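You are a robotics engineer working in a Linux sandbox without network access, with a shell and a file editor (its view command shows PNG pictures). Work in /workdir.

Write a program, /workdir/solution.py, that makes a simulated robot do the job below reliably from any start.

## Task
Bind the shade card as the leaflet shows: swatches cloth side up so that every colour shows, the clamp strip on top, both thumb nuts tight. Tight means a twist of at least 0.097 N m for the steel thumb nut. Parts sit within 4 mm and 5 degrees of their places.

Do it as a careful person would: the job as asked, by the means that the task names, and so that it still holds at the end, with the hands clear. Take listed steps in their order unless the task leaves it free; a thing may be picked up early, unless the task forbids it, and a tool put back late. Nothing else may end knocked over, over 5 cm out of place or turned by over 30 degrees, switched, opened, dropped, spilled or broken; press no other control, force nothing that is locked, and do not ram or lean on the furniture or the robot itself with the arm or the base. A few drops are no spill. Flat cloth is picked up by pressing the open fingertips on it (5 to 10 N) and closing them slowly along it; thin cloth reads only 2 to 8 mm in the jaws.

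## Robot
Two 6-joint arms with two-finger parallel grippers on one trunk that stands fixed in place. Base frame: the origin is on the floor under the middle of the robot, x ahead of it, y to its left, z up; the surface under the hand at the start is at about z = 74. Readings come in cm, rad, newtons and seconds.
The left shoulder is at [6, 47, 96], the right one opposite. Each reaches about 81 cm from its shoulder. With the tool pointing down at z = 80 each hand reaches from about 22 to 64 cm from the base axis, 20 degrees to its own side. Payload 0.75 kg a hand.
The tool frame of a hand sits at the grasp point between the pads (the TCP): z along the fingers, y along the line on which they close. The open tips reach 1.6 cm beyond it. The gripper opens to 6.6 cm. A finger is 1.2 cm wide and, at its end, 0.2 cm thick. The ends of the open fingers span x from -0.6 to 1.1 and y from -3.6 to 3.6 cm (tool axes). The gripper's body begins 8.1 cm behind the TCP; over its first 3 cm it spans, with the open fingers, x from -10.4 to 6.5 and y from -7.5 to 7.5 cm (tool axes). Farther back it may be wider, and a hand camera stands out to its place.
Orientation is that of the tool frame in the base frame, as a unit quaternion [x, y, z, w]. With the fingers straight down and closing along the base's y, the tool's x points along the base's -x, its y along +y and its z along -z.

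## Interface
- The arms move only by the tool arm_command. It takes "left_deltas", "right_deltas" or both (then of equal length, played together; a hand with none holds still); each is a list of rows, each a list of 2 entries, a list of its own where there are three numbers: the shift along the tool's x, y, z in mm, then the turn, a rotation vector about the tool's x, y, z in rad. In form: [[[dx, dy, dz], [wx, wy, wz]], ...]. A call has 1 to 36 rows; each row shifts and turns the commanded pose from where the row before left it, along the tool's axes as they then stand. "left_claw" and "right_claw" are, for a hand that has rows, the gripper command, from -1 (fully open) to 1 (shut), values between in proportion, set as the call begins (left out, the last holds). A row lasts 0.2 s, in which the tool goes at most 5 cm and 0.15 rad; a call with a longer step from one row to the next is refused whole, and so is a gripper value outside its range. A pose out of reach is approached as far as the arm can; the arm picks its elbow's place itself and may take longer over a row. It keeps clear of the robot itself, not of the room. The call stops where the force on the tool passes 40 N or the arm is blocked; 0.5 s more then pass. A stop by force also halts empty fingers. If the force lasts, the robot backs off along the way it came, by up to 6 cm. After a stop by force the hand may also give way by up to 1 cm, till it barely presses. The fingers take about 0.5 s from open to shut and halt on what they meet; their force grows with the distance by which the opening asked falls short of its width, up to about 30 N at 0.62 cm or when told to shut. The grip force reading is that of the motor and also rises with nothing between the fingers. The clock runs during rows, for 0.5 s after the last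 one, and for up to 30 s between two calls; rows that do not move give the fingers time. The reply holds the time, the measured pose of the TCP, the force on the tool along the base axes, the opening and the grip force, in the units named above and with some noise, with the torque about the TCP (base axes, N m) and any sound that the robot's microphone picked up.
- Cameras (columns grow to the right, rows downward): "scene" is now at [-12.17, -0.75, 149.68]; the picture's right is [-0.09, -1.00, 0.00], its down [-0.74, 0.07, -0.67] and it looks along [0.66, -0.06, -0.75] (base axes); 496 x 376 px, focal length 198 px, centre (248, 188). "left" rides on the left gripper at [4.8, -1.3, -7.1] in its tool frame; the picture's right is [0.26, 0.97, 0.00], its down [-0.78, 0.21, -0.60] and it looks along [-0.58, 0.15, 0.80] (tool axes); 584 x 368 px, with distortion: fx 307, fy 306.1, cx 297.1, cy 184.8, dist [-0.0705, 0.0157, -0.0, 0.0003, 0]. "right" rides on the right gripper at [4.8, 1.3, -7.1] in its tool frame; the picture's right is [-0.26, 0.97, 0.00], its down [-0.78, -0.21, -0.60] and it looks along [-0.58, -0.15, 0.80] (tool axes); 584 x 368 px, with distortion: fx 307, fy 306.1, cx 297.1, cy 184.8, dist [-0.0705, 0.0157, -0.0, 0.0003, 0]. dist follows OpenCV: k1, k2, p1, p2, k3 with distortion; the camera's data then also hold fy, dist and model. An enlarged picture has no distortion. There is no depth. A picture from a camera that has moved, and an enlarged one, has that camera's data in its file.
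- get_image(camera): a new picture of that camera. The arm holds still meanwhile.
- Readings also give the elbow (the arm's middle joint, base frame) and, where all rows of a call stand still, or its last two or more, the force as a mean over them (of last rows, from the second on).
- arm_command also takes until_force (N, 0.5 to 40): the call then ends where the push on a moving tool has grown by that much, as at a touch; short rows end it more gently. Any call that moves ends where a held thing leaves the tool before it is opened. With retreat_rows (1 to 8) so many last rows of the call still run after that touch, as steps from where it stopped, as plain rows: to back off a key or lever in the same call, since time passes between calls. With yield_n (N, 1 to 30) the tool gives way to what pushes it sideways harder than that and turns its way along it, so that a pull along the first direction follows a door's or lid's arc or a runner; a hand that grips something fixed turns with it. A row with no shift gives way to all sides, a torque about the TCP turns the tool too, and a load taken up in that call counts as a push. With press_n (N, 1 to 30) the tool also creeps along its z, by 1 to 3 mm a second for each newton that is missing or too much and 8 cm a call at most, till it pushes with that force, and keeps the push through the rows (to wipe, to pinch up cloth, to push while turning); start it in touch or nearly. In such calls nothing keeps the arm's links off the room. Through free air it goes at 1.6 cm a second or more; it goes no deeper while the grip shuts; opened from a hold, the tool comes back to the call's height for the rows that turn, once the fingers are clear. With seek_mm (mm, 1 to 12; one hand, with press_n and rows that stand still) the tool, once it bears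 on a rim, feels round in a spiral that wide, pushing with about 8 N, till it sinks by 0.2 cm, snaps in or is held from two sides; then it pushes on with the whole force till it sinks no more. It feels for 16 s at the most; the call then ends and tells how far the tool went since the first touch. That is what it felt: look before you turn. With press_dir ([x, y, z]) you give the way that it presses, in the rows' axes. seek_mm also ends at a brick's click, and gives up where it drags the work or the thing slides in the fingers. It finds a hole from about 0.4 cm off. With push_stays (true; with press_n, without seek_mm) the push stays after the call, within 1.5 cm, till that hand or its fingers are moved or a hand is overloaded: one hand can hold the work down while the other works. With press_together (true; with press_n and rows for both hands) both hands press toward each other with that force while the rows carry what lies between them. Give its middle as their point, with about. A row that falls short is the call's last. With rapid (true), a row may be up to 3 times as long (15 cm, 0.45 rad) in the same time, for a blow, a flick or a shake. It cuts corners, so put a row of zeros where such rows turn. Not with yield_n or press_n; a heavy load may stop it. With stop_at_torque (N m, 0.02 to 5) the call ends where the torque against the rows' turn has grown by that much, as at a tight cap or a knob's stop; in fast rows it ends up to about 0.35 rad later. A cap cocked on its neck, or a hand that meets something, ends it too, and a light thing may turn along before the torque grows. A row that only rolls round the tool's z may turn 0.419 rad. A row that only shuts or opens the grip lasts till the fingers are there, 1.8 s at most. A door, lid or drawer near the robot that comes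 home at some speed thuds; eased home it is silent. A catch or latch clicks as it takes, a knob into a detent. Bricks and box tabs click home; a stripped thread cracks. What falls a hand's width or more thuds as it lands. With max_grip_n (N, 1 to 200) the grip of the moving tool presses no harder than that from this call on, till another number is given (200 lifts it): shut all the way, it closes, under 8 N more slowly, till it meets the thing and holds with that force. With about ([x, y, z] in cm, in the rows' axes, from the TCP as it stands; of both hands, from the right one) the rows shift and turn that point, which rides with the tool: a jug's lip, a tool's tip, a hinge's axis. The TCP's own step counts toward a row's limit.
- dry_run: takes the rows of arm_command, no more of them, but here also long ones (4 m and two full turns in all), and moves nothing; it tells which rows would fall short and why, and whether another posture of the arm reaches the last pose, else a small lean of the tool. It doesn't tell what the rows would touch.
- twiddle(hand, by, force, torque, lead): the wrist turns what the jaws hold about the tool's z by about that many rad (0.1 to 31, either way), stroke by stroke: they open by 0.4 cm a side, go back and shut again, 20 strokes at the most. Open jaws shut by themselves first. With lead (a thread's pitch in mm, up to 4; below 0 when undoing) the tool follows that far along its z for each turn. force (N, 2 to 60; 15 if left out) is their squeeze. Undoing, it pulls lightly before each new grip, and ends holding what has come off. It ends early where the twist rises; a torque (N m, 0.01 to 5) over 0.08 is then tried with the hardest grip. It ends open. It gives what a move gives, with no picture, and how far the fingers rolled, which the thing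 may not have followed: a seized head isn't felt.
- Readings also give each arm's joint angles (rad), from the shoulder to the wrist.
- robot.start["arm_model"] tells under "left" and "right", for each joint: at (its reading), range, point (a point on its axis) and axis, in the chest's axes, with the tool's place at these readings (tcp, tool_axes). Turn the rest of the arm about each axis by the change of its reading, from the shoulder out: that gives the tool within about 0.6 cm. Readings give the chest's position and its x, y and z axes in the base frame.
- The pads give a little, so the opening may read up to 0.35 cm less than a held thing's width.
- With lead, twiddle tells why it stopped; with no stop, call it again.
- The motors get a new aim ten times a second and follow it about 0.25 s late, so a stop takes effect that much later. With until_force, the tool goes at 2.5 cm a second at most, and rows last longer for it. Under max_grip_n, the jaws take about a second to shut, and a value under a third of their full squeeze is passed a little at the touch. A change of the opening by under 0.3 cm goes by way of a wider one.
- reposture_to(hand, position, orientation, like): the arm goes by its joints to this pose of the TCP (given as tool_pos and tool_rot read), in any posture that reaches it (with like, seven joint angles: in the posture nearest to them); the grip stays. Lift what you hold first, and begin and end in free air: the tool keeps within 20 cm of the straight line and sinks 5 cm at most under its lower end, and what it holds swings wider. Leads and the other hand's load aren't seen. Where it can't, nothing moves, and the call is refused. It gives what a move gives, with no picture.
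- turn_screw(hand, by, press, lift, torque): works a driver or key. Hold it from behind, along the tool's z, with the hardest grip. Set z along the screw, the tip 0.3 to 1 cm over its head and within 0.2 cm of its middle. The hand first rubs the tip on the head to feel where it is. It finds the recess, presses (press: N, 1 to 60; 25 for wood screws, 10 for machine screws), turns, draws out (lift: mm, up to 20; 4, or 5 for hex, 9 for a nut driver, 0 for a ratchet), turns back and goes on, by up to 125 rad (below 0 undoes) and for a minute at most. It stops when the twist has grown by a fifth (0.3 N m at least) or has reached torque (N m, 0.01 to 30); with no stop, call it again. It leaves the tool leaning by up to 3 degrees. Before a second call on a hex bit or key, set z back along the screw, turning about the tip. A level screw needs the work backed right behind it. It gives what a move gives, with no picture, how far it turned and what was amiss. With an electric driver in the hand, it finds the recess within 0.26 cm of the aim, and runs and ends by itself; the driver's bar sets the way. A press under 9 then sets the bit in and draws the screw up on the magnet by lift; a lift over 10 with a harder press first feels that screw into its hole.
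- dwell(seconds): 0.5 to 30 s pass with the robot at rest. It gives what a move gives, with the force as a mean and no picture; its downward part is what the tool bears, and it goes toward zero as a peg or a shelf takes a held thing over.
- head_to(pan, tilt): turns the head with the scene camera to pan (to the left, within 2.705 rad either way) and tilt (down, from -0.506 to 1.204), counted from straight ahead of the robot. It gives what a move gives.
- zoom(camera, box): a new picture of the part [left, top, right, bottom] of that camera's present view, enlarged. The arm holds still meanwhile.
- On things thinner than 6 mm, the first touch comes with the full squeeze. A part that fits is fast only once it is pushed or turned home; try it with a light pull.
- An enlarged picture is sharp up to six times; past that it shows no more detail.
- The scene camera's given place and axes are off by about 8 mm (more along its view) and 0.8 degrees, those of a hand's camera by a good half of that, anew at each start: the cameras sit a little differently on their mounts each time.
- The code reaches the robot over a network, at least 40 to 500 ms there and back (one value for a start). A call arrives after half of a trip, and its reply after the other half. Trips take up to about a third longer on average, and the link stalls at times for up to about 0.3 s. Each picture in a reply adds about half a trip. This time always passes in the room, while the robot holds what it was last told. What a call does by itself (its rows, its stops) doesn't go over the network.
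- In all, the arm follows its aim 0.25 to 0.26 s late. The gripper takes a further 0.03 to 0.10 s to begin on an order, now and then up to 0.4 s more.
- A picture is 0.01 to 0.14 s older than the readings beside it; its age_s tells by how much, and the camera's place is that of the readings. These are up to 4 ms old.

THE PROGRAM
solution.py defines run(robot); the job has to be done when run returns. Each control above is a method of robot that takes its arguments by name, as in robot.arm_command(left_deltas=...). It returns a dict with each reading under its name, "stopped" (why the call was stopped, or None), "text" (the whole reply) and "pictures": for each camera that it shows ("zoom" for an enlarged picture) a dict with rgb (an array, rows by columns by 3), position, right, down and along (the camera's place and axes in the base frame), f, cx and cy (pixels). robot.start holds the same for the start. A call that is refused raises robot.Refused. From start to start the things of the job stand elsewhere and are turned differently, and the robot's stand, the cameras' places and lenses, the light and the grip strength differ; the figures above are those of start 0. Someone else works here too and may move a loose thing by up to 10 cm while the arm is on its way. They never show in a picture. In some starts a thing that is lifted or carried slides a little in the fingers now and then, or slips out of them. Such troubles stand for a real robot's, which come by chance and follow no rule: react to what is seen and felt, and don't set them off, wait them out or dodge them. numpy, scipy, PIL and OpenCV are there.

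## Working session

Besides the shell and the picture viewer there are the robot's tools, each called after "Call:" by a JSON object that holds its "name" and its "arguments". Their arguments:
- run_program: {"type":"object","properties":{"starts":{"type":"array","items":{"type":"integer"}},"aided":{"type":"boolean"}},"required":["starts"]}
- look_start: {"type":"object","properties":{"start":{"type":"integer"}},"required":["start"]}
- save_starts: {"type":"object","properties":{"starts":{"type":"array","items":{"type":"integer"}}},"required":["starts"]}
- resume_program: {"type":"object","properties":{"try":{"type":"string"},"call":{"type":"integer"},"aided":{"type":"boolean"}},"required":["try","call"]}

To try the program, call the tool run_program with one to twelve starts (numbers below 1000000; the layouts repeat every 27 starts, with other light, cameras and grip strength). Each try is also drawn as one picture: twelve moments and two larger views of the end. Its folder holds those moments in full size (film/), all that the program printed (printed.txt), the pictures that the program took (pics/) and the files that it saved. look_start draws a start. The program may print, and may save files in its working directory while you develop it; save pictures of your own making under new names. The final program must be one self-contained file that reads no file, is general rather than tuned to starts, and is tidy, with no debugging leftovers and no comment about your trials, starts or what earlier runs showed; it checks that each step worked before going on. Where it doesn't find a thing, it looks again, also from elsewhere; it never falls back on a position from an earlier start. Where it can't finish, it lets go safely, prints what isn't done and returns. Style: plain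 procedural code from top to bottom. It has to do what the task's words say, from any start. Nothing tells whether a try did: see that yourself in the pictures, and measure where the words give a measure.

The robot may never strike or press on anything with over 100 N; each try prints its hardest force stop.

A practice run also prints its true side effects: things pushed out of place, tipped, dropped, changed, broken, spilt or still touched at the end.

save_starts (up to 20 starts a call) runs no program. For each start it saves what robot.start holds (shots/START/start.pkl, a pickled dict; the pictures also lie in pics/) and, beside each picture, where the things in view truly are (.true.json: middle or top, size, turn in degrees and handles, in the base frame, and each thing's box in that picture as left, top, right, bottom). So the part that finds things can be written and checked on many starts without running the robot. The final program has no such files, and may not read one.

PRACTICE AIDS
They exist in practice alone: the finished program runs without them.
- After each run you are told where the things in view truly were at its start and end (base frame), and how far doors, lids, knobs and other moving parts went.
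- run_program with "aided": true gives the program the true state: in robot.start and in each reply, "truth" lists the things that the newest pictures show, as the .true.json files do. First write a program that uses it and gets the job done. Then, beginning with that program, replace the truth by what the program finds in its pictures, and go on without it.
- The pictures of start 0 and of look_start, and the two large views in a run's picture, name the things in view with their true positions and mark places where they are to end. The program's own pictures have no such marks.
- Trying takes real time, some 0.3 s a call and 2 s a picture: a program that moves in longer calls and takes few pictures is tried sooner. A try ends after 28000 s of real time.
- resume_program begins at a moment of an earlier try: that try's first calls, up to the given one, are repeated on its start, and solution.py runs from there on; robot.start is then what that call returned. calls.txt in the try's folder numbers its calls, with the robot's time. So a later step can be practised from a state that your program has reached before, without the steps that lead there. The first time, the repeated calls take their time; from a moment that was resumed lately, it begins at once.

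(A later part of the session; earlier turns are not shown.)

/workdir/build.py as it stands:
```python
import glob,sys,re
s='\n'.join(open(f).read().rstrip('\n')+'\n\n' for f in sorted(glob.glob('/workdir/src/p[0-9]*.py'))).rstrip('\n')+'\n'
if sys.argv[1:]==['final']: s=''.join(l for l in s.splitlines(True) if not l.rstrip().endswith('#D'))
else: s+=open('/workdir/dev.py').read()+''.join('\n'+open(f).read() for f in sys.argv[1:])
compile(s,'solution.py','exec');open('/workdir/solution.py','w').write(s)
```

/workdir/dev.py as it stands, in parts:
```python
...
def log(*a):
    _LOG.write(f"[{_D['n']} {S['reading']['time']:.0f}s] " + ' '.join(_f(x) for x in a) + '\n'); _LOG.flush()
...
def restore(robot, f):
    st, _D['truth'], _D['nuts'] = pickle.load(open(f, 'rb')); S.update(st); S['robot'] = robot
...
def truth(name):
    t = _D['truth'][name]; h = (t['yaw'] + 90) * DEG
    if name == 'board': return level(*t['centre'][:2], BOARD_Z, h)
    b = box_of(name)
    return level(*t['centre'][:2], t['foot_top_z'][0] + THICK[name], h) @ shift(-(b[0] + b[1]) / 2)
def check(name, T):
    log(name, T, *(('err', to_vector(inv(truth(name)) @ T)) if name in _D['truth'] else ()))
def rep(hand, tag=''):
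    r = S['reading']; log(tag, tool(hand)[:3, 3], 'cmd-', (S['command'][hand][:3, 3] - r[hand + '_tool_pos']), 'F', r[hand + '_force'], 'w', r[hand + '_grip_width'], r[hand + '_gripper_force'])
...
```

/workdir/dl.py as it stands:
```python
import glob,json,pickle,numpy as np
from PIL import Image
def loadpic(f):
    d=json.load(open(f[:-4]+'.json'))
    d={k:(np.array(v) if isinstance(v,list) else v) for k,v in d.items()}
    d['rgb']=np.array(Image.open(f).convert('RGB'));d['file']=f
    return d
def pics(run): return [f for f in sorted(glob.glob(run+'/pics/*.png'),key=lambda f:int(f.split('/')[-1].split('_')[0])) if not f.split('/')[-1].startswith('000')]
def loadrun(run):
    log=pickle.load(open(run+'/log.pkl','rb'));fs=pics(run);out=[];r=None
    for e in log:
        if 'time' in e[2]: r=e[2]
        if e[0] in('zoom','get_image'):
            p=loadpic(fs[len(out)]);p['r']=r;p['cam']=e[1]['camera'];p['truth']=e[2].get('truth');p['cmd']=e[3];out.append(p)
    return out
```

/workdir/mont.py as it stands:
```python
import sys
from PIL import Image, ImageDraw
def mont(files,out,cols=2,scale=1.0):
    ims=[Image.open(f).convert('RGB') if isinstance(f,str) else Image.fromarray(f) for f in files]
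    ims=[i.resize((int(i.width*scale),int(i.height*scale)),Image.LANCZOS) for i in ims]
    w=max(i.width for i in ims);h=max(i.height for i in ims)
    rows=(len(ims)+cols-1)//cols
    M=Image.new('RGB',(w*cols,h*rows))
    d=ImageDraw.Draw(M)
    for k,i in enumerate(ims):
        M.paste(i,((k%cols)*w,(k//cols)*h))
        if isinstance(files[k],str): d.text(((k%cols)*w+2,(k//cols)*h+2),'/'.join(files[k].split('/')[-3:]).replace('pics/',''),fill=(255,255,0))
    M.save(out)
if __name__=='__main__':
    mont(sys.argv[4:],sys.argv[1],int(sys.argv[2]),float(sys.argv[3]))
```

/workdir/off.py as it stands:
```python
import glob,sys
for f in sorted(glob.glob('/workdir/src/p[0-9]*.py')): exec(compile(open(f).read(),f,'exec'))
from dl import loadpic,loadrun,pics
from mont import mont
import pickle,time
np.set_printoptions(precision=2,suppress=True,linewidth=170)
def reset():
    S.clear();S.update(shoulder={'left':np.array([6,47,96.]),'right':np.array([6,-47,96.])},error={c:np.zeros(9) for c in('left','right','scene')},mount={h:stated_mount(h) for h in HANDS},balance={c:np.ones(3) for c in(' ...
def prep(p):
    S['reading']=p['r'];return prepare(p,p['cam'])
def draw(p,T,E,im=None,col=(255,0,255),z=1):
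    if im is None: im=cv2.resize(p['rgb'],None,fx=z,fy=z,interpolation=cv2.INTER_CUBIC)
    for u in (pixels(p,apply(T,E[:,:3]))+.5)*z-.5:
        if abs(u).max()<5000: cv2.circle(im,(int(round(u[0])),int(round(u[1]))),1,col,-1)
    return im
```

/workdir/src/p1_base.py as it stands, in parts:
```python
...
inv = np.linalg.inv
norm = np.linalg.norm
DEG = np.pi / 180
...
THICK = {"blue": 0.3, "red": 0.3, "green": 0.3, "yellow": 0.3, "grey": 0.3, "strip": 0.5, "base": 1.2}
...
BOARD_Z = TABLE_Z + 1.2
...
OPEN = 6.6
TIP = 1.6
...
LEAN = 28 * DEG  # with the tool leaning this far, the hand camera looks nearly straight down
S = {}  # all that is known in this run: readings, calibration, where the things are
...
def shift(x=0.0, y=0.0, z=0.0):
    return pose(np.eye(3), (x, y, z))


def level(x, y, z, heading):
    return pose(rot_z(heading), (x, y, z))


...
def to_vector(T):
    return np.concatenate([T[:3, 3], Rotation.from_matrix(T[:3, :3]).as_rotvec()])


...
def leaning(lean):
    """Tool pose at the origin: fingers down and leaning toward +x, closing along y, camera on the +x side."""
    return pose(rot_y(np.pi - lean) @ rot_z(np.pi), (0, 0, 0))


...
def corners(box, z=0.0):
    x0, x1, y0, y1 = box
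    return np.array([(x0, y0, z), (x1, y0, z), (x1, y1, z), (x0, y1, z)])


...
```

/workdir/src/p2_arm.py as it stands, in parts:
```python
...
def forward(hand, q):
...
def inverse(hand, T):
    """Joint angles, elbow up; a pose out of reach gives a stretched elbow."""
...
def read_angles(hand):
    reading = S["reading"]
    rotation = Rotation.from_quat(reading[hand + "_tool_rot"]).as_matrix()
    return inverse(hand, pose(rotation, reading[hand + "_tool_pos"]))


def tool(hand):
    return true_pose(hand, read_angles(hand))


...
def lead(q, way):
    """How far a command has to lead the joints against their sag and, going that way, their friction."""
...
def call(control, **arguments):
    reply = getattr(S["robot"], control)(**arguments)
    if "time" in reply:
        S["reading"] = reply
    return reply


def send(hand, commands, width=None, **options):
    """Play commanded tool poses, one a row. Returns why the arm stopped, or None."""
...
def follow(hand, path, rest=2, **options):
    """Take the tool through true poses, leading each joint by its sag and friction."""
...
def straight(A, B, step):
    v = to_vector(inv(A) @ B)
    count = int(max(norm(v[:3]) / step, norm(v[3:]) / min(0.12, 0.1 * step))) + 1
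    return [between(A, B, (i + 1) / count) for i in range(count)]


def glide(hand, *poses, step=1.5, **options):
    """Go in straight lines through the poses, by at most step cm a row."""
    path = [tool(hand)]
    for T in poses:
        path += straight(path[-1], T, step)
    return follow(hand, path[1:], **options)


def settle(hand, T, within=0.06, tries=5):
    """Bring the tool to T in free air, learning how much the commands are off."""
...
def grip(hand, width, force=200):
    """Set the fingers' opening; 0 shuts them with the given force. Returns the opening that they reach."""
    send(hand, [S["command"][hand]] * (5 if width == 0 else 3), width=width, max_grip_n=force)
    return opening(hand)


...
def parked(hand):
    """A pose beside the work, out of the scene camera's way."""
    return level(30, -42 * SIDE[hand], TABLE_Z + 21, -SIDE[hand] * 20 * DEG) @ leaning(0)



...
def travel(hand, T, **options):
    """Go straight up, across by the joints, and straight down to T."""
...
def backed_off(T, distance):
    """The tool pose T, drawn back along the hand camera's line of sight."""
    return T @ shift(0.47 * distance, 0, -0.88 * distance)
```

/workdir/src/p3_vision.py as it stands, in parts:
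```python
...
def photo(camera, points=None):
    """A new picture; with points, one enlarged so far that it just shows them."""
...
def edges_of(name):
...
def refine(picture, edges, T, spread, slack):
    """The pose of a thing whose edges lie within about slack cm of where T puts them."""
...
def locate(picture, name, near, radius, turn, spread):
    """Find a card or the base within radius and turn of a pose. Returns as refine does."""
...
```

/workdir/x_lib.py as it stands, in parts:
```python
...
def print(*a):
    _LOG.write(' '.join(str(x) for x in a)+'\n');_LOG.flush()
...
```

View /workdir/m.png

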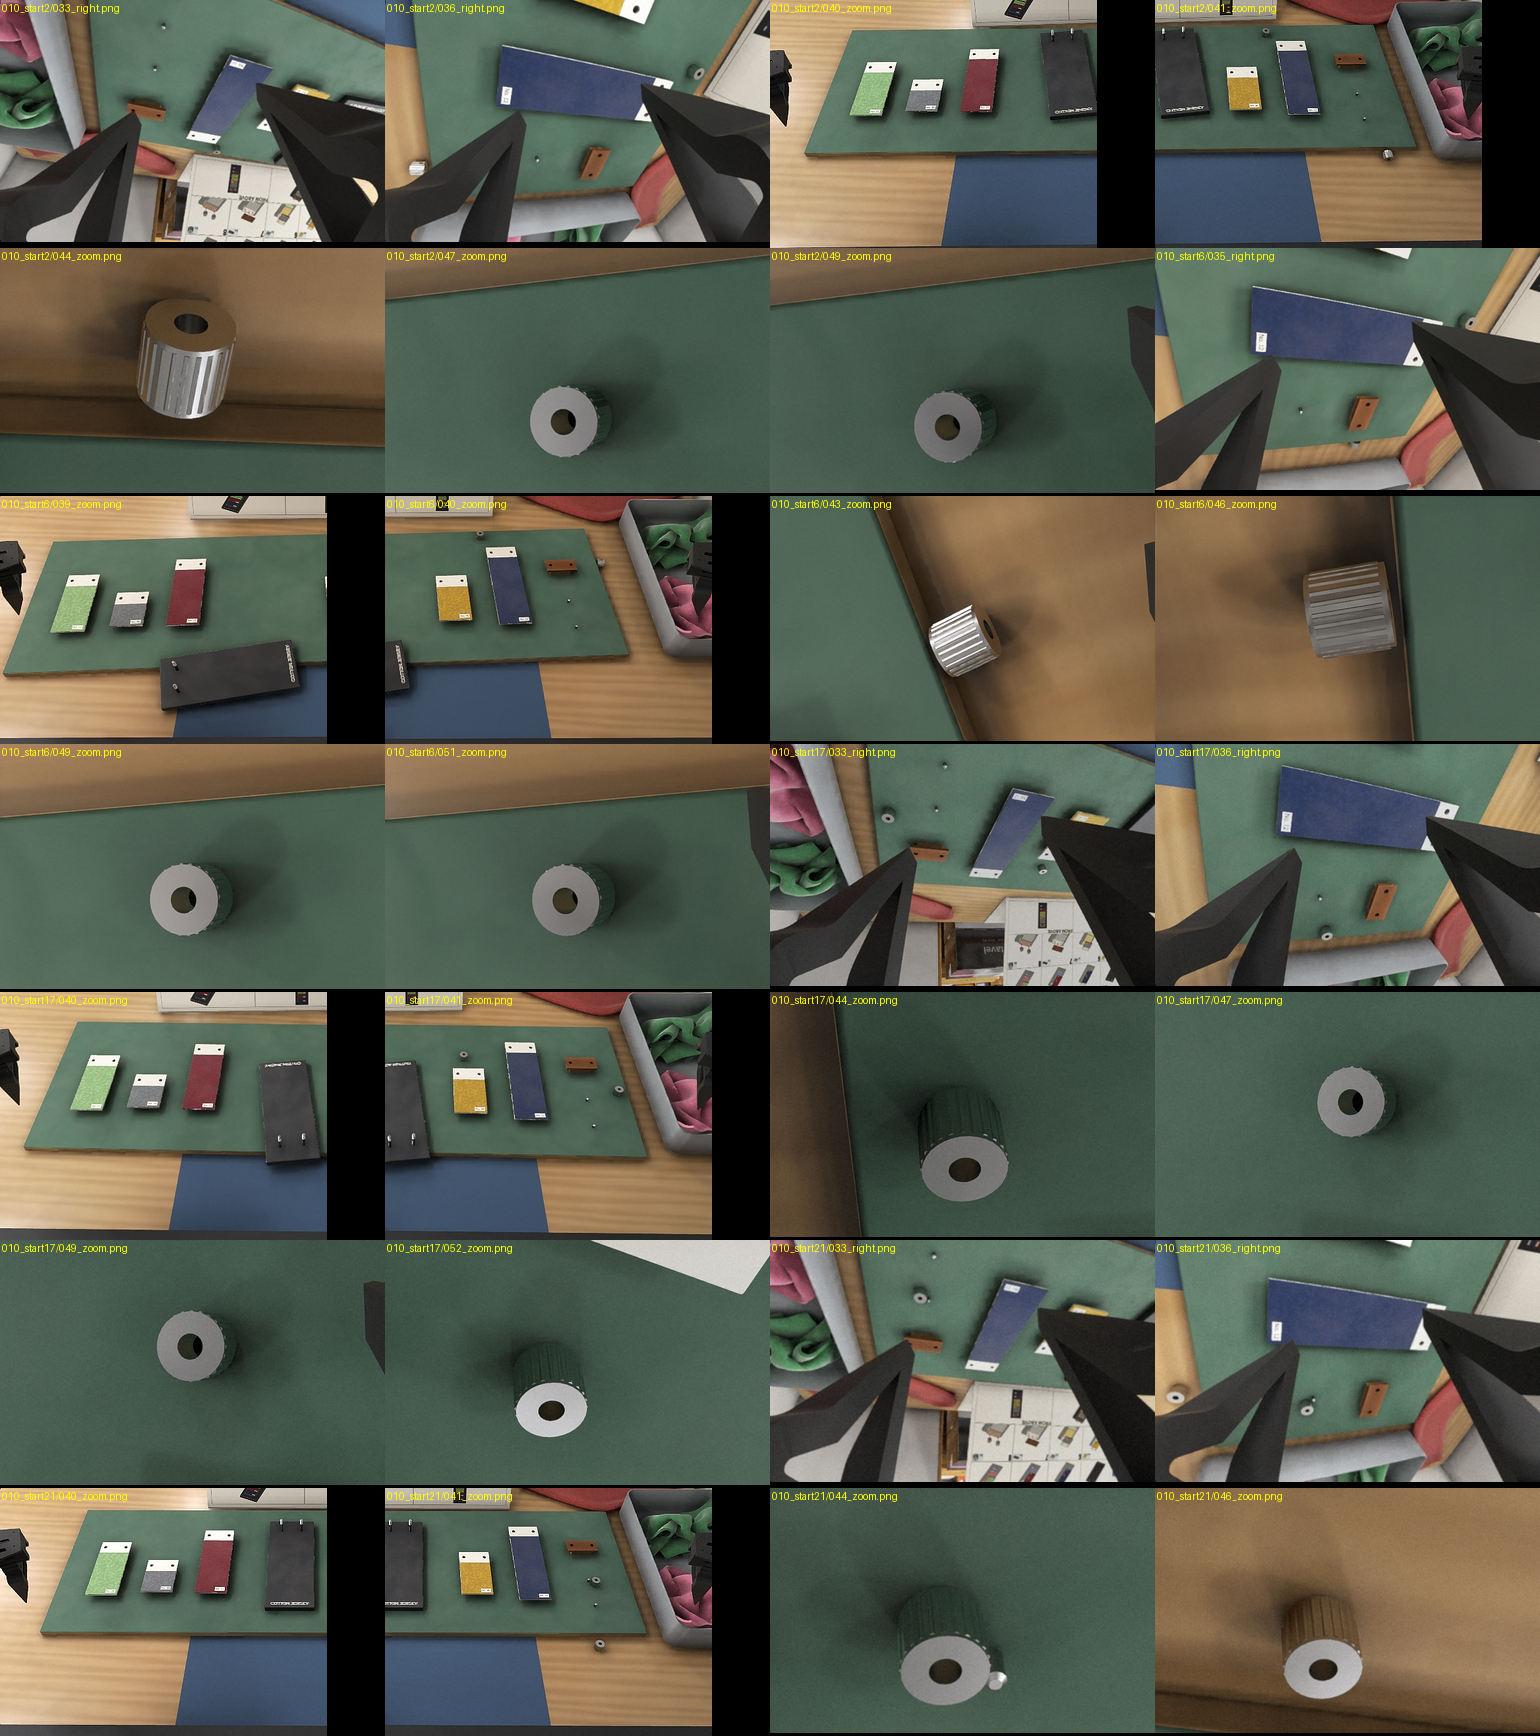

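```bash
cd /workdir
cat >> dev.py <<'E'
def resume(robot, tag):
    import glob
    r = robot.start if 'time' in robot.start else robot.dwell(seconds=0.5)
    def far(f):
        q = pickle.load(open(f, 'rb'))[0]['reading']
        return abs(q['time'] - r['time']) * 0.01 + sum(norm(np.subtract(q[k], r[k])) for k in ('left_tool_pos', 'right_tool_pos', 'chest position'))
    f = min(sorted(glob.glob(f'/workdir/runs/*/state_{tag}.pkl'))[::-1][:30], key=far); restore(robot, f); S['reading'] = r; log('resumed', f)
    return int(f.split('start')[1].split('/')[0].split('_')[0])
def tb(tag='', box=(20, 70, -25, 25)):
    photo('scene', corners(box, BOARD_Z)); t = _D['truth']['base']; log(tag, 'BASE', t['centre'], t['yaw'] + 90, t['tilt'])
E
cat > f2.py <<'E'
def main(robot):
    s=resume(robot,'cal')
    if s==21:
        h='left';B=truth('base');T=B@shift(-15.5)@leaning(15*DEG)@level(0,0,0,np.pi)@shift(-.3,0,-TIP)
        travel(h,shift(z=1)@T,width=5.5);settle(h,shift(z=1)@T);rep(h,'above')
        P=shift(z=-1.5)@T
        glide(h,P,step=0.4);rep(h,'pressed')
        Q=shift(-8)@P;follow(h,straight(P,Q,0.6));rep(h,'dragged');tb()
        R=level(*Q[:3,3],-20*DEG)@shift(*-Q[:3,3])@Q;follow(h,straight(Q,R,0.4));rep(h,'turned');tb()
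        travel(h,parked(h));tb()
    if s==17:
        h='right';B=truth('base');T=B@shift(z=0.6)@leaning(0)@shift(.1,0,-TIP)
        travel(h,backed_off(T,7),width=OPEN);p=photo(h);B2,a,_=refine(p,edges_of('base'),B,[1,1,1,.1,.1,.2],1.2);check('base',B2);log(a)
        T=B2@shift(z=0.3)@leaning(0)@shift(-.1,0,-TIP)
        glide(h,shift(z=4)@T);glide(h,T,step=.7);settle(h,T);rep(h,'at');photo(h);log(grip(h,0));rep(h,'gripped');photo(h)
        glide(h,shift(z=3)@T,step=.5);rep(h,'lift');photo(h);tb()
        glide(h,shift(z=6)@T,step=.5);rep(h,'lift');photo(h);tb()
        R=shift(-4,0,2)@T@level(0,0,0,-.4);glide(h,R,step=.5);rep(h,'turn');photo(h);tb()
        glide(h,shift(z=2)@T,T,step=.5);grip(h,OPEN);glide(h,shift(z=6)@T);tb()
    if s==2:
        h='right'
        for n in('blue','strip'):
            C=S['things'][n];G=shift(z=-THICK[n]-.25)@leaning(LEAN)@shift(-.3,0,-TIP)
            travel(h,backed_off(C@G,5),width=OPEN);p=photo(h);C,a,_=locate(p,n,C,2,9*DEG,[1,1,1,.03,.03,.2]);check(n,C);log(a)
            glide(h,backed_off(C@G,1.5),step=.8);settle(h,backed_off(C@G,1.5));p=photo(h);C,a,_=refine(p,edges_of(n),C,[1,1,1,.03,.03,.2],.4);check(n,C);log(a)
            settle(h,C@G);rep(h,'at');log(grip(h,0,15));rep(h,'gripped');photo(h)
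            glide(h,shift(z=5)@C@G,step=.8);rep(h,'up');p=photo(h);D,a,_=refine(p,edges_of(n),shift(z=5)@C,[1,1,1,.2,.2,.2],.6);log('in hand',to_vector(G@inv(p['tool'])@D),a)
            glide(h,C@G,step=.8);settle(h,C@G);grip(h,OPEN);glide(h,shift(z=5)@C@G)
E
python build.py f2.py
```

```text
(no output)
```

Call:
{"name": "resume_program", "arguments": {"try": "010_start21", "call": 32, "aided": true}}

```text
start 21: the program ran to its end; ended at 104 s after 13 calls; force stops 0; side effects: none; picture: runs/011_start21/film.png
truly, at the start (base frame, cm): shade card base middle [55.0, 3.0, 77.3], turned -90.0 degrees; blue swatch middle [55.0, -22.0, 76.6], turned -90.0 degrees; red swatch middle [55.0, 17.5, 76.6], turned -90.0 degrees; green swatch middle [53.0, 37.5, 76.6], turned -90.0 degrees; yellow swatch middle [52.0, -11.5, 76.6], turned -90.0 degrees; grey swatch middle [51.0, 27.5, 76.6], turned -90.0 degrees; clamp strip middle [59.0, -33.0, 76.6], turned -90.0 degrees; steel thumb nut middle [50.2, -34.0, 75.9], turned -101.0 degrees; steel thumb nut middle [36.7, -32.1, 74.7], turned -66.0 degrees; swatch board middle [55.0, 3.0, 75.2], turned -90.0 degrees; pink face towel middle [44.4, -52.6, 76.3], its own corners [[52.6, -52.9, 75.7], [50.3, -60.6, 74.7], [46.8, -62.8, 75.8], [36.8, -45.2, 81.9]], 38% lying open
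truly, at the end (base frame, cm): shade card base middle [55.0, 3.0, 77.3], turned -90.0 degrees; blue swatch middle [55.0, -22.0, 76.6], turned -90.0 degrees; red swatch middle [55.0, 17.5, 76.6], turned -90.0 degrees; green swatch middle [53.0, 37.5, 76.6], turned -90.0 degrees; yellow swatch middle [52.0, -11.5, 76.6], turned -90.0 degrees; grey swatch middle [51.0, 27.5, 76.6], turned -90.0 degrees; clamp strip middle [59.0, -33.0, 76.6], turned -90.0 degrees; steel thumb nut middle [36.7, -32.1, 74.7], turned -66.0 degrees; pink face towel middle [44.4, -52.6, 76.3], its own corners [[52.6, -52.9, 75.7], [50.3, -60.6, 74.7], [46.8, -62.8, 75.8], [36.8, -45.2, 81.9]], 38% lying open; towel basket middle [54.5, -53.6, 77.0], turned -90.0 degrees; green face towel middle [63.2, -54.0, 76.9], its own corners [[57.7, -46.2, 75.7], [62.2, -53.4, 74.7], [71.9, -62.7, 79.5], [63.5, -44.5, 76.9]], 29% lying open
```

Call:
{"name": "resume_program", "arguments": {"try": "010_start17", "call": 32, "aided": true}}

```text
start 17: the program ran to its end; ended at 102 s after 21 calls; force stops 0; side effects: none; picture: runs/012_start17/film.png
truly, at the start (base frame, cm): shade card base middle [44.7, 2.5, 77.3], turned 96.0 degrees; blue swatch middle [51.5, -21.2, 76.6], turned -91.0 degrees; red swatch middle [52.0, 18.3, 76.6], turned -91.0 degrees; green swatch middle [50.3, 38.3, 76.6], turned -91.0 degrees; yellow swatch middle [48.7, -10.6, 76.6], turned -91.0 degrees; grey swatch middle [48.2, 28.4, 76.6], turned -91.0 degrees; clamp strip middle [55.4, -32.2, 76.6], turned -91.0 degrees; steel thumb nut middle [49.1, -38.1, 75.9], turned -29.0 degrees; steel thumb nut middle [57.8, -10.1, 75.9], turned 20.0 degrees; pink face towel middle [44.4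, -52.6, 76.3], its own corners [[52.6, -52.9, 75.7], [50.3, -60.5, 74.7], [46.9, -62.7, 75.8], [36.8, -45.1, 81.9]], 38% lying open; swatch board middle [51.9, 3.8, 75.2], turned -91.0 degrees; towel basket middle [54.5, -53.6, 77.0], turned -90.0 degrees
truly, at the end (base frame, cm): shade card base middle [43.5, 2.5, 77.3], turned 95.0 degrees; blue swatch middle [51.5, -21.2, 76.6], turned -91.0 degrees; red swatch middle [52.0, 18.3, 76.6], turned -91.0 degrees; green swatch middle [50.3, 38.3, 76.6], turned -91.0 degrees; yellow swatch middle [48.7, -10.6, 76.6], turned -91.0 degrees; grey swatch middle [48.2, 28.4, 76.6], turned -91.0 degrees; steel thumb nut middle [57.8, -10.1, 75.9], turned 20.0 degrees; swatch board middle [51.9, 3.8, 75.2], turned -91.0 degrees
```

Call:
{"name": "resume_program", "arguments": {"try": "010_start2", "call": 32, "aided": true}}

```text
start 2: the program ran to its end; ended at 139 s after 43 calls; force stops 0; side effects: none; picture: runs/013_start2/film.png
truly, at the start (base frame, cm): shade card base middle [57.4, 0.8, 77.3], turned -83.0 degrees; blue swatch middle [55.0, -22.0, 76.6], turned -90.0 degrees; red swatch middle [55.0, 17.5, 76.6], turned -90.0 degrees; green swatch middle [53.0, 37.5, 76.6], turned -90.0 degrees; yellow swatch middle [52.0, -11.5, 76.6], turned -90.0 degrees; grey swatch middle [51.0, 27.5, 76.6], turned -90.0 degrees; clamp strip middle [59.0, -33.0, 76.6], turned -90.0 degrees; steel thumb nut middle [37.5, -35.7, 74.7], turned 88.0 degrees; steel thumb nut middle [67.8, -17.4, 75.9], turned -56.0 degrees; swatch board middle [55.0, 3.0, 75.2], turned -90.0 degrees; pink face towel middle [44.4, -52.6, 76.3], its own corners [[52.6, -52.9, 75.7], [50.3, -60.6, 74.7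], [46.8, -62.8, 75.8], [36.8, -45.2, 81.9]], 38% lying open
truly, at the end (base frame, cm): shade card base middle [57.4, 0.8, 77.3], turned -83.0 degrees; blue swatch middle [55.0, -22.0, 76.6], turned -90.0 degrees; red swatch middle [55.0, 17.5, 76.6], turned -90.0 degrees; green swatch middle [53.0, 37.5, 76.6], turned -90.0 degrees; yellow swatch middle [52.0, -11.5, 76.6], turned -90.0 degrees; grey swatch middle [51.0, 27.5, 76.6], turned -90.0 degrees; clamp strip middle [59.1, -32.9, 76.6], turned -90.0 degrees; steel thumb nut middle [37.5, -35.7, 74.7], turned 88.0 degrees; steel thumb nut middle [67.8, -17.4, 75.9], turned -56.0 degrees; towel basket middle [54.5, -53.6, 77.0], turned -90.0 degrees; green face towel middle [63.2, -54.0, 76.9], its own corners [[57.7, -46.2, 75.7], [62.2, -53.4, 74.7], [71.9, -62.7, 79.5], [63.5, -44.5, 76.9]], 29% lying open; pink face towel middle [44.4, -52.6, 76.3], its own corners [[52.6, -52.9, 75.7], [50.3, -60.6, 74.7], [46.8, -62.8, 75.8], [36.8, -45.2, 81.9]], 38% lying open; red sock middle [80.4, -40.9, 74.7], its own corners (two of the hem, then the upper outer ends) [[85.8, -22.7, 75.5], [71.5, -40.8, 74.8], [80.8, -61.0, 74.8], [88.0, -57.2, 75.1]], the middle of its top edge [81.5, -38.7, 74.6], 100% lying open; red sock middle [80.4, -40.9, 74.2], its own corners (two of the hem, then the upper outer ends) [[85.9, -22.5, 74.5], [71.5, -40.7, 74.2], [80.8, -61.1, 74.2], [88.1, -57.3, 74.2]], the middle of its top edge [81.6, -38.7, 74.2], 100% lying open; swatch board middle [55.0, 3.0, 75.2], turned -90.0 degrees; shade card leaflet middle [82.9, 0.8, 87.3], turned -88.0 degrees
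```

```bash
cd /workdir; for d in runs/01[1-3]*; do echo $d; cut -c1-220 $d/log.txt; done
```

```text
runs/011_start21
[0 72s] resumed /workdir/runs/010_start21/state_cal.pkl
[5 85s] above [47.7   2.99 79.02] cmd- [ 0.47 -0.39  1.96] F [4.6, -7.0, -0.9] w 5.51 0.10
[6 88s] pressed [47.98  2.7  78.06] cmd- [ 0.22 -0.16  0.43] F [4.0, -6.7, 12.3] w 5.56 1.80
[7 92s] dragged [40.09  3.01 76.85] cmd- [ 0.01 -0.49  1.3 ] F [6.0, -8.1, 1.5] w 5.51 0.10
[8 92s]  BASE [55.0, 3.0, 77.3] 0.00 0
[9 95s] turned [39.78  2.83 76.83] cmd- [ 0.32 -0.3   1.29] F [-1.4, 0.5, -0.9] w 5.51 0.10
[10 95s]  BASE [55.0, 3.0, 77.3] 0.00 0
[13 104s]  BASE [55.0, 3.0, 77.3] 0.00 0
[13 104s] real 58.28 cpu 0.66
runs/012_start17
[0 71s] resumed /workdir/runs/010_start17/state_cal.pkl
[3 80s] base [36.63  1.1  77.01] h-173.2 t2.6 err [-0.13  0.55  0.61 -0.07 -2.58  0.77]
[3 80s] 0.60
[5 85s] at [36.77  1.13 78.89] cmd- [0.39 0.54 1.92] F [-2.5, -4.3, -1.4] w 6.59 0.00
[7 87s] 4.46
[7 87s] gripped [36.76  1.16 78.96] cmd- [0.4  0.51 1.85] F [-7.3, -12.1, -0.4] w 4.46 32.90
[9 90s] lift [36.76  0.93 81.08] cmd- [0.35 0.66 2.73] F [8.7, 13.2, -5.8] w 4.46 32.60
[11 90s]  BASE [44.7, 2.2, 78.6] 187.00 6
[12 93s] lift [36.62  0.84 83.31] cmd- [0.43 0.67 3.51] F [12.3, 18.4, -6.6] w 4.45 33.10
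[14 93s]  BASE [44.3, 2.0, 79.9] 187.00 13
[15 95s] STOP arm_command stopped in row 6 (right hand): the held thing left the tool; the commanded pose is now the measured one
[15 95s] turn [35.06  0.93 82.49] cmd- [-0.  0.  0.] F [-7.7, -12.3, -0.8] w 0.00 26.10
[17 95s]  BASE [43.5, 2.5, 77.3] 185.00 0
[21 102s]  BASE [43.5, 2.5, 77.3] 185.00 0
[21 102s] real 70.02 cpu 0.80
runs/013_start2
[0 72s] resumed /workdir/runs/010_start2/state_cal.pkl
[2 77s] blue [ 62.38 -21.86  76.65] h0.6 t0.6 err [-0.72  0.14 -0.05 -0.24 -0.52  0.56]
[2 77s] 0.93
[9 87s] blue [ 62.37 -21.84  76.62] h0.6 t0.5 err [-0.73  0.16 -0.08 -0.27 -0.46  0.58]
[9 87s] 1.00
[14 94s] at [ 61.31 -21.76  77.27] cmd- [0.61 0.26 1.93] F [5.3, 2.6, -1.0] w 6.60 0.00
[15 97s] 5.72
[15 97s] gripped [ 61.39 -21.78  77.31] cmd- [0.53 0.29 1.89] F [8.2, 3.9, -0.6] w 5.72 12.70
[17 99s] up [ 61.28 -21.94  81.9 ] cmd- [0.54 0.33 2.35] F [-0.5, 1.0, -1.8] w 5.72 12.90
[18 99s] in hand [-0.06  0.01  0.05  0.15  0.26 -0.  ] 0.98
[23 109s] strip [ 58.36 -32.88  76.74] h0.6 t0.2 err [-0.64  0.12 -0.16  0.22 -0.03  0.59]
[23 109s] 1.00
[29 117s] strip [ 58.37 -32.86  76.7 ] h0.6 t0.5 err [-0.63  0.14 -0.2   0.46 -0.2   0.58]
[29 117s] 1.00
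[34 125s] at [ 57.31 -33.01  77.16] cmd- [0.51 0.33 1.45] F [6.1, 1.9, -1.6] w 6.60 0.00
[35 127s] 5.72
[35 127s] gripped [ 57.23 -32.92  77.16] cmd- [0.59 0.24 1.45] F [-0.2, -0.3, -0.4] w 5.72 12.90
[37 130s] up [ 57.22 -32.73  81.95] cmd- [0.5  0.09 1.7 ] F [2.1, 1.4, -2.5] w 5.72 12.40
[38 130s] in hand [ 0.07  0.01  0.1  -0.54 -1.07 -0.26] 1.00
[43 139s] real 116.91 cpu 0.92
```

```bash
cd /workdir && python mont.py m.png 3 0.8 runs/012_start17/pics/0[0-9][0-9]_right.png; ls runs/012_start17/pics/*right.png; python - <<'E'
import pickle
L=pickle.load(open('/workdir/runs/012_start17/log.pkl','rb'))
print(L[14][2]['text'][:900])
E
```

```text
runs/012_start17/pics/046_right.png
runs/012_start17/pics/050_right.png
runs/012_start17/pics/052_right.png
runs/012_start17/pics/054_right.png
runs/012_start17/pics/058_right.png
runs/012_start17/pics/061_right.png
time: 95.0
left_tool_pos: [29.99, 42.1, 94.99]
left_tool_rot: [0.985, 0.174, 0.002, 0.001]
left_force: [2.1, -1.2, 1.3]
left_wrist_torque: [0.06, 0.19, 0.0]
left_grip_width: 6.59
left_gripper_force: 0.1
left_joint angles: [0.201, -0.307, 0.0, 2.269, 0.002, 1.173, -2.592]
left_elbow: [2.7, 47.7, 126.39]
right_tool_pos: [34.86, 0.88, 82.46]
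right_tool_rot: [-0.105, 0.994, -0.014, -0.014]
right_force: [-7.7, -12.3, -0.8]
right_wrist_torque: [0.3, -0.11, 0.0]
right_grip_width: 0.0
right_gripper_force: 26.1
right_joint angles: [1.026, 0.923, 0.0, 0.88, 0.007, 1.379, 0.812]
right_elbow: [20.31, -23.48, 109.31]
right joints allow a turn about the tool's z of: [2.094, -3.84]
chest position: [-0.01, -0.01, 96.0]
chest axes: [[1.0, 0.0, 0.0], [0.0, 1.0, 0.0], [0.0, 0.0, 1.0]]
head pan, tilt: [0.0, 0.901]
stopped in row 6 (right hand): the held thing left the tool; the commanded pose is now the mea
```

View /workdir/m.png

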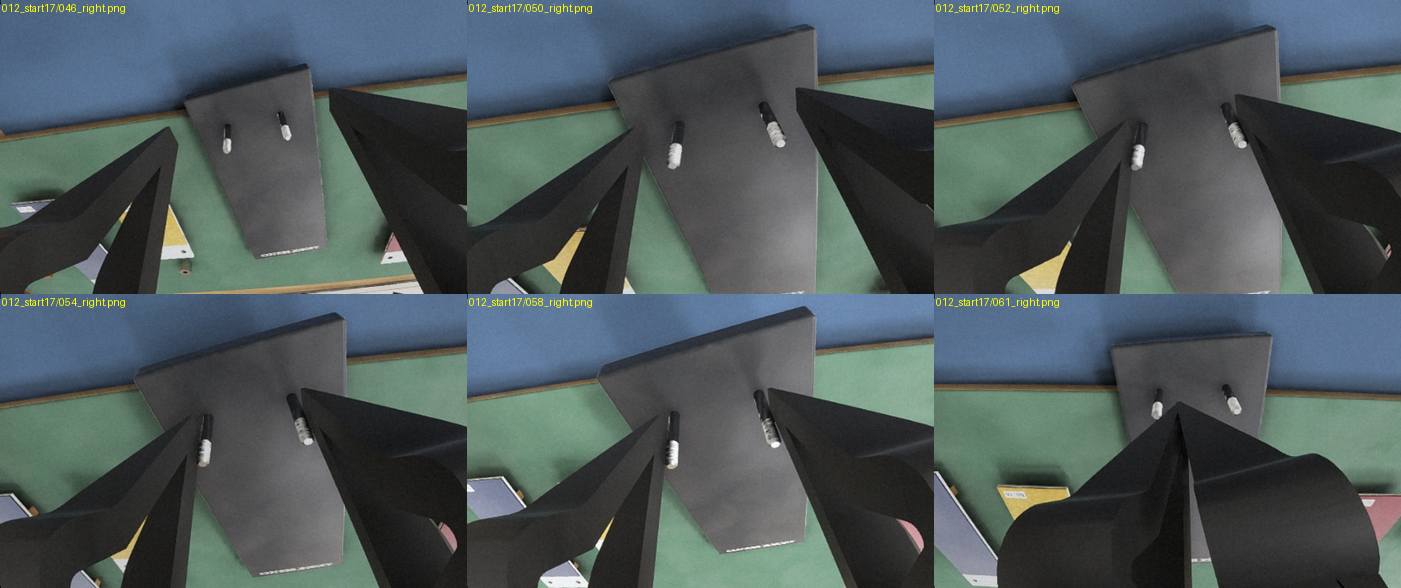

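```bash
cd /workdir
python - <<'E'
from off import *
reset()
L=pickle.load(open('runs/013_start2/log.pkl','rb'))
for i,e in enumerate(L[:36]):
    if e[0]=='arm_command':
        S['reading']=e[2];q=read_angles('right');c=inverse('right',e[3]['right'])
        print(i+1,len(e[1]['right_deltas']),e[2]['right_tool_pos'],(q*1000).round(1),((c-q-lead(q,0))*1000).round(1))
E
```

```text
1 24 [61.97, -22.42, 82.82] [  466.4   767.4  1253.9  -263.    667.4 -2385.8] [-0.1  1.8  0.7  1.4  2.8 -5.1]
3 8 [62.1, -22.51, 79.27] [  468.3   832.1  1263.   -314.1   596.9 -2327. ] [ 1.7 -0.   5.   1.  -0.5 -4.6]
4 4 [61.96, -22.48, 79.19] [  468.7   829.8  1270.2  -310.2   591.9 -2332.3] [ 1.3  2.2 -2.1 -2.9  4.5  0.7]
5 4 [61.9, -22.57, 79.16] [  468.7   830.2  1268.6  -311.4   599.9 -2334.9] [ 2.   2.9 -1.6 -3.2 -1.3  3.6]
6 4 [61.94, -22.52, 79.04] [  468.9   834.   1265.6  -310.8   598.4 -2330.7] [ 2.4  0.   1.1 -4.7 -1.6  1.1]
7 4 [61.95, -22.35, 79.15] [  473.1   833.1  1265.5  -322.    596.7 -2322.4] [-1.3 -0.   2.5  5.4 -0.9 -7.6]
8 4 [61.93, -22.4, 79.12] [  469.4   832.6  1265.6  -304.    596.7 -2339. ] [ 0.9 -0.1  3.6 -8.2 -1.   4.4]
10 5 [61.89, -22.53, 77.53] [  470.2   863.4  1263.8  -327.8   577.1 -2317.7] [ 0.4 -0.8  3.8 -3.  -6.1  4.1]
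11 4 [62.03, -22.47, 77.63] [  469.7   862.3  1265.4  -331.2   566.7 -2312. ] [ 0.8 -0.2  2.9  0.7  1.7  0.2]
12 4 [62.02, -22.42, 77.64] [  469.8   862.7  1263.6  -326.2   568.4 -2313.9] [ 0.9 -0.5  4.6 -2.3  2.6  0.9]
13 4 [61.87, -22.57, 77.52] [  469.9   863.4  1263.4  -327.    579.6 -2312.9] [ 1.  -1.3  5.5 -2.  -6.9 -0.3]
14 4 [61.9, -22.4, 77.52] [  470.5   862.3  1268.5  -325.    565.2 -2317.3] [ 0.4 -0.7  1.3 -4.1  3.7  3.4]
15 5 [61.98, -22.43, 77.56] [  469.8   862.1  1268.8  -328.9   561.8 -2316.7] [ 1.1 -0.5  1.1 -0.2  7.1  2.9]
17 10 [61.83, -22.49, 82.13] [  469.8   776.7  1260.9  -283.3   659.2 -2372.9] [ 0.9 -6.3 -1.5  2.   5.6 -1. ]
19 9 [61.93, -22.5, 77.63] [  469.5   860.3  1268.1  -327.2   569.2 -2313.4] [ 1.1  1.3  0.1 -3.   3.1  1. ]
20 3 [61.94, -22.52, 77.66] [  469.    859.8  1267.6  -325.8   570.3 -2315.3] [ 1.6  1.8  0.6 -4.4  1.9  2.9]
21 7 [61.95, -22.49, 82.2] [  468.6   778.   1256.6  -281.8   659.4 -2373.3] [ 2.1 -7.5  2.9  0.4  5.4 -0.6]
22 15 [57.81, -33.54, 82.96] [  291.2   530.6  1703.1  -246.2   418.9 -2519.9] [ 0.6  4.   1.  -6.7  2.1  6.6]
24 8 [57.71, -33.8, 79.01] [  289.1   613.1  1714.5  -320.6   338.1 -2440.9] [ 0.6 -1.2 -0.   6.4 -2.4 -4.9]
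25 4 [57.91, -33.64, 79.21] [  289.2   612.4  1709.6  -309.4   334.7 -2454.5] [ 0.5 -0.4  4.9 -4.8  1.   8.7]
26 4 [57.9, -33.65, 79.19] [  290.    612.7  1710.1  -317.2   334.7 -2438.6] [-0.4 -0.5  5.3  2.   1.3 -3.8]
27 4 [57.9, -33.8, 79.16] [  287.8   612.2  1713.1  -324.9   331.4 -2433.5] [  1.3  -0.1   3.   12.8   5.  -13.5]
28 4 [57.81, -33.68, 79.14] [  289.6   612.4  1710.9  -311.7   338.4 -2448.3] [ 0.  -0.   4.4  6.3  0.  -5.7]
30 5 [57.77, -33.75, 77.49] [  285.9   648.   1715.1  -329.8   296.2 -2429. ] [  2.8  -1.1   2.9 -11.6   2.1  15.9]
31 4 [57.93, -33.73, 77.62] [  287.7   647.4  1715.   -358.9   290.4 -2392.2] [  2.2  -0.9   2.5  10.    8.2 -13.3]
32 4 [57.75, -33.7, 77.53] [  290.5   647.6  1714.7  -359.4   301.  -2392.5] [ -0.4  -1.2   2.2  16.1   0.7 -20.4]
33 4 [57.89, -33.63, 77.59] [  287.8   648.   1713.6  -338.6   292.  -2418.6] [ 1.2 -1.9  3.   1.3  7.7 -1.6]
34 4 [57.8, -33.83, 77.54] [  286.7   647.7  1713.1  -346.    302.4 -2404.4] [  2.6  -2.1   3.7   4.2  -0.3 -10. ]
35 5 [57.72, -33.74, 77.54] [  288.    646.6  1714.5  -338.7   302.8 -2417.8] [ 1.3 -1.   2.2 -3.1 -0.7  3.4]
```

```bash
cd /workdir && cat > f3.py <<'E'
def main(robot):
    s=resume(robot,'cal');h='right'
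    T=level(28,-10,82,-90*DEG)@leaning(LEAN);travel(h,T);q0=inverse(h,S['command'][h]);q00=read_angles(h)
    def show(t): log(t,((inverse(h,S['command'][h])-q0)*1000).round(1).tolist(),((read_angles(h)-q0+lead(q0,0))*1000).round(1).tolist(),tool(h)[:3,3]-T[:3,3])
    for i in range(4): call('dwell',seconds=.5);show('dwell')
    for i in range(6): send(h,[S['command'][h]]*2);show('zero')
    d=np.array([1,0,0,2,2,2])/1000
    for k in(1,2,3,4,5,6,5,4,3,2,1,0,-1,-2,-3): send(h,[forward(h,q0+k*d)]*2);show('step')
E
python build.py f3.py
```

```text
(no output)
```

Call:
{"name": "resume_program", "arguments": {"try": "010_start2", "call": 32}}

```text
start 2: the program ran to its end; ended at 104 s after 26 calls; force stops 0; side effects: none; picture: runs/014_start2/film.png
truly, at the start (base frame, cm): shade card base middle [57.4, 0.8, 77.3], turned -83.0 degrees; blue swatch middle [55.0, -22.0, 76.6], turned -90.0 degrees; red swatch middle [55.0, 17.5, 76.6], turned -90.0 degrees; green swatch middle [53.0, 37.5, 76.6], turned -90.0 degrees; yellow swatch middle [52.0, -11.5, 76.6], turned -90.0 degrees; grey swatch middle [51.0, 27.5, 76.6], turned -90.0 degrees; clamp strip middle [59.0, -33.0, 76.6], turned -90.0 degrees; steel thumb nut middle [37.5, -35.7, 74.7], turned 88.0 degrees; steel thumb nut middle [67.8, -17.4, 75.9], turned -56.0 degrees; swatch board middle [55.0, 3.0, 75.2], turned -90.0 degrees; pink face towel middle [44.4, -52.6, 76.3], its own corners [[52.6, -52.9, 75.7], [50.3, -60.6, 74.7], [46.8, -62.8, 75.8], [36.8, -45.2, 81.9]], 38% lying open
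truly, at the end (base frame, cm): shade card base middle [57.4, 0.8, 77.3], turned -83.0 degrees; blue swatch middle [55.0, -22.0, 76.6], turned -90.0 degrees; red swatch middle [55.0, 17.5, 76.6], turned -90.0 degrees; green swatch middle [53.0, 37.5, 76.6], turned -90.0 degrees; yellow swatch middle [52.0, -11.5, 76.6], turned -90.0 degrees; grey swatch middle [51.0, 27.5, 76.6], turned -90.0 degrees; clamp strip middle [59.0, -33.0, 76.6], turned -90.0 degrees; steel thumb nut middle [37.5, -35.7, 74.7], turned 88.0 degrees; steel thumb nut middle [67.8, -17.4, 75.9], turned -56.0 degrees; swatch board middle [55.0, 3.0, 75.2], turned -90.0 degrees
```

```bash
cd /workdir; cut -c1-220 runs/014*/log.txt
```

```text
[0 72s] resumed /workdir/runs/010_start2/state_cal.pkl
[2 79s] dwell [0.0, 0.0, 0.0, 0.0, 0.0, 0.0] [0.5, -3.6, 2.2, 3.6, 0.3, 3.2] [-0.1   0.01  0.11]
[3 80s] dwell [0.0, 0.0, 0.0, 0.0, 0.0, 0.0] [0.4, -4.1, 2.7, 3.6, 0.2, 3.1] [-0.1  -0.    0.12]
[4 81s] dwell [0.0, 0.0, 0.0, 0.0, 0.0, 0.0] [-0.3, -4.6, 3.4, 5.1, -0.7, 2.0] [-0.1  -0.    0.11]
[5 82s] dwell [0.0, 0.0, 0.0, 0.0, 0.0, 0.0] [-0.3, -4.9, 3.9, 5.0, -1.0, 2.0] [-0.1  -0.01  0.11]
[6 83s] zero [0.0, -0.0, 0.0, 0.0, 0.0, 0.0] [-0.5, -4.9, 3.6, 5.0, -0.7, 1.8] [-0.09 -0.01  0.12]
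[7 84s] zero [0.0, -0.0, 0.0, 0.0, 0.0, 0.0] [-0.5, -4.9, 3.6, 5.0, -0.7, 1.8] [-0.09 -0.01  0.12]
[8 85s] zero [0.0, -0.0, 0.0, 0.0, 0.0, 0.0] [-0.5, -4.9, 3.6, 5.0, -0.7, 1.8] [-0.09 -0.01  0.12]
[9 86s] zero [0.0, -0.0, 0.0, 0.0, 0.0, 0.0] [-0.6, -5.4, 4.1, 4.9, -0.7, 1.7] [-0.09 -0.02  0.13]
[10 87s] zero [0.0, -0.0, 0.0, 0.0, 0.0, 0.0] [-0.6, -5.4, 4.1, 4.9, -0.7, 1.7] [-0.09 -0.02  0.13]
[11 88s] zero [0.0, -0.0, 0.0, 0.0, 0.0, 0.0] [-0.6, -5.4, 4.1, 4.9, -0.7, 1.7] [-0.09 -0.02  0.13]
[12 89s] step [1.0, -0.0, 0.0, 2.0, 2.0, 2.0] [-0.6, -5.5, 4.0, 4.9, -0.5, 1.7] [-0.09 -0.02  0.14]
[13 90s] step [2.0, 0.0, 0.0, 4.0, 4.0, 4.0] [-0.5, -5.2, 3.5, 5.0, -0.3, 1.7] [-0.09 -0.01  0.14]
[14 91s] step [3.0, 0.0, -0.0, 6.0, 6.0, 6.0] [0.9, -4.4, 1.6, 5.6, 1.0, 2.8] [-0.14  0.04  0.15]
[15 92s] step [4.0, -0.0, 0.0, 8.0, 8.0, 8.0] [2.4, -5.9, 3.2, 5.5, 5.6, 2.8] [-0.25 -0.02  0.23]
[16 93s] step [5.0, 0.0, 0.0, 10.0, 10.0, 10.0] [3.8, -5.3, 2.8, 6.1, 5.6, 4.0] [-0.31  0.01  0.2 ]
[17 94s] step [6.0, -0.0, 0.0, 12.0, 12.0, 12.0] [3.7, -4.6, 1.3, 8.7, 14.9, 9.9] [-0.4  -0.09  0.28]
[18 95s] step [5.0, 0.0, 0.0, 10.0, 10.0, 10.0] [3.2, -6.2, 2.6, 10.2, 12.6, 12.0] [-0.4  -0.07  0.29]
[19 96s] step [4.0, -0.0, 0.0, 8.0, 8.0, 8.0] [3.9, -4.9, 0.5, 8.7, 14.3, 13.0] [-0.39 -0.05  0.3 ]
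[20 97s] step [3.0, 0.0, -0.0, 6.0, 6.0, 6.0] [4.2, -3.6, -2.6, 7.4, 14.1, 10.7] [-0.35  0.02  0.3 ]
[21 98s] step [2.0, 0.0, 0.0, 4.0, 4.0, 4.0] [4.3, -4.9, -0.9, 5.9, 11.5, 6.9] [-0.32  0.03  0.31]
[22 99s] step [1.0, -0.0, 0.0, 2.0, 2.0, 2.0] [3.6, -4.7, -2.1, 5.6, 12.4, 6.2] [-0.28  0.03  0.33]
[23 100s] step [0.0, -0.0, 0.0, 0.0, 0.0, 0.0] [3.0, -5.8, -0.8, 2.8, 6.4, 5.2] [-0.17  0.07  0.31]
[24 101s] step [-1.0, -0.0, 0.0, -2.0, -2.0, -2.0] [2.7, -4.0, -2.3, -0.4, 0.2, 1.8] [-0.04  0.16  0.22]
[25 102s] step [-2.0, 0.0, 0.0, -4.0, -4.0, -4.0] [2.6, -4.0, -2.3, -0.8, 0.4, 0.4] [-0.03  0.15  0.22]
[26 104s] step [-3.0, 0.0, 0.0, -6.0, -6.0, -6.0] [0.5, -4.0, -3.0, -1.6, 0.9, -1.6] [0.07 0.11 0.24]
[26 104s] real 40.06 cpu 0.41
```

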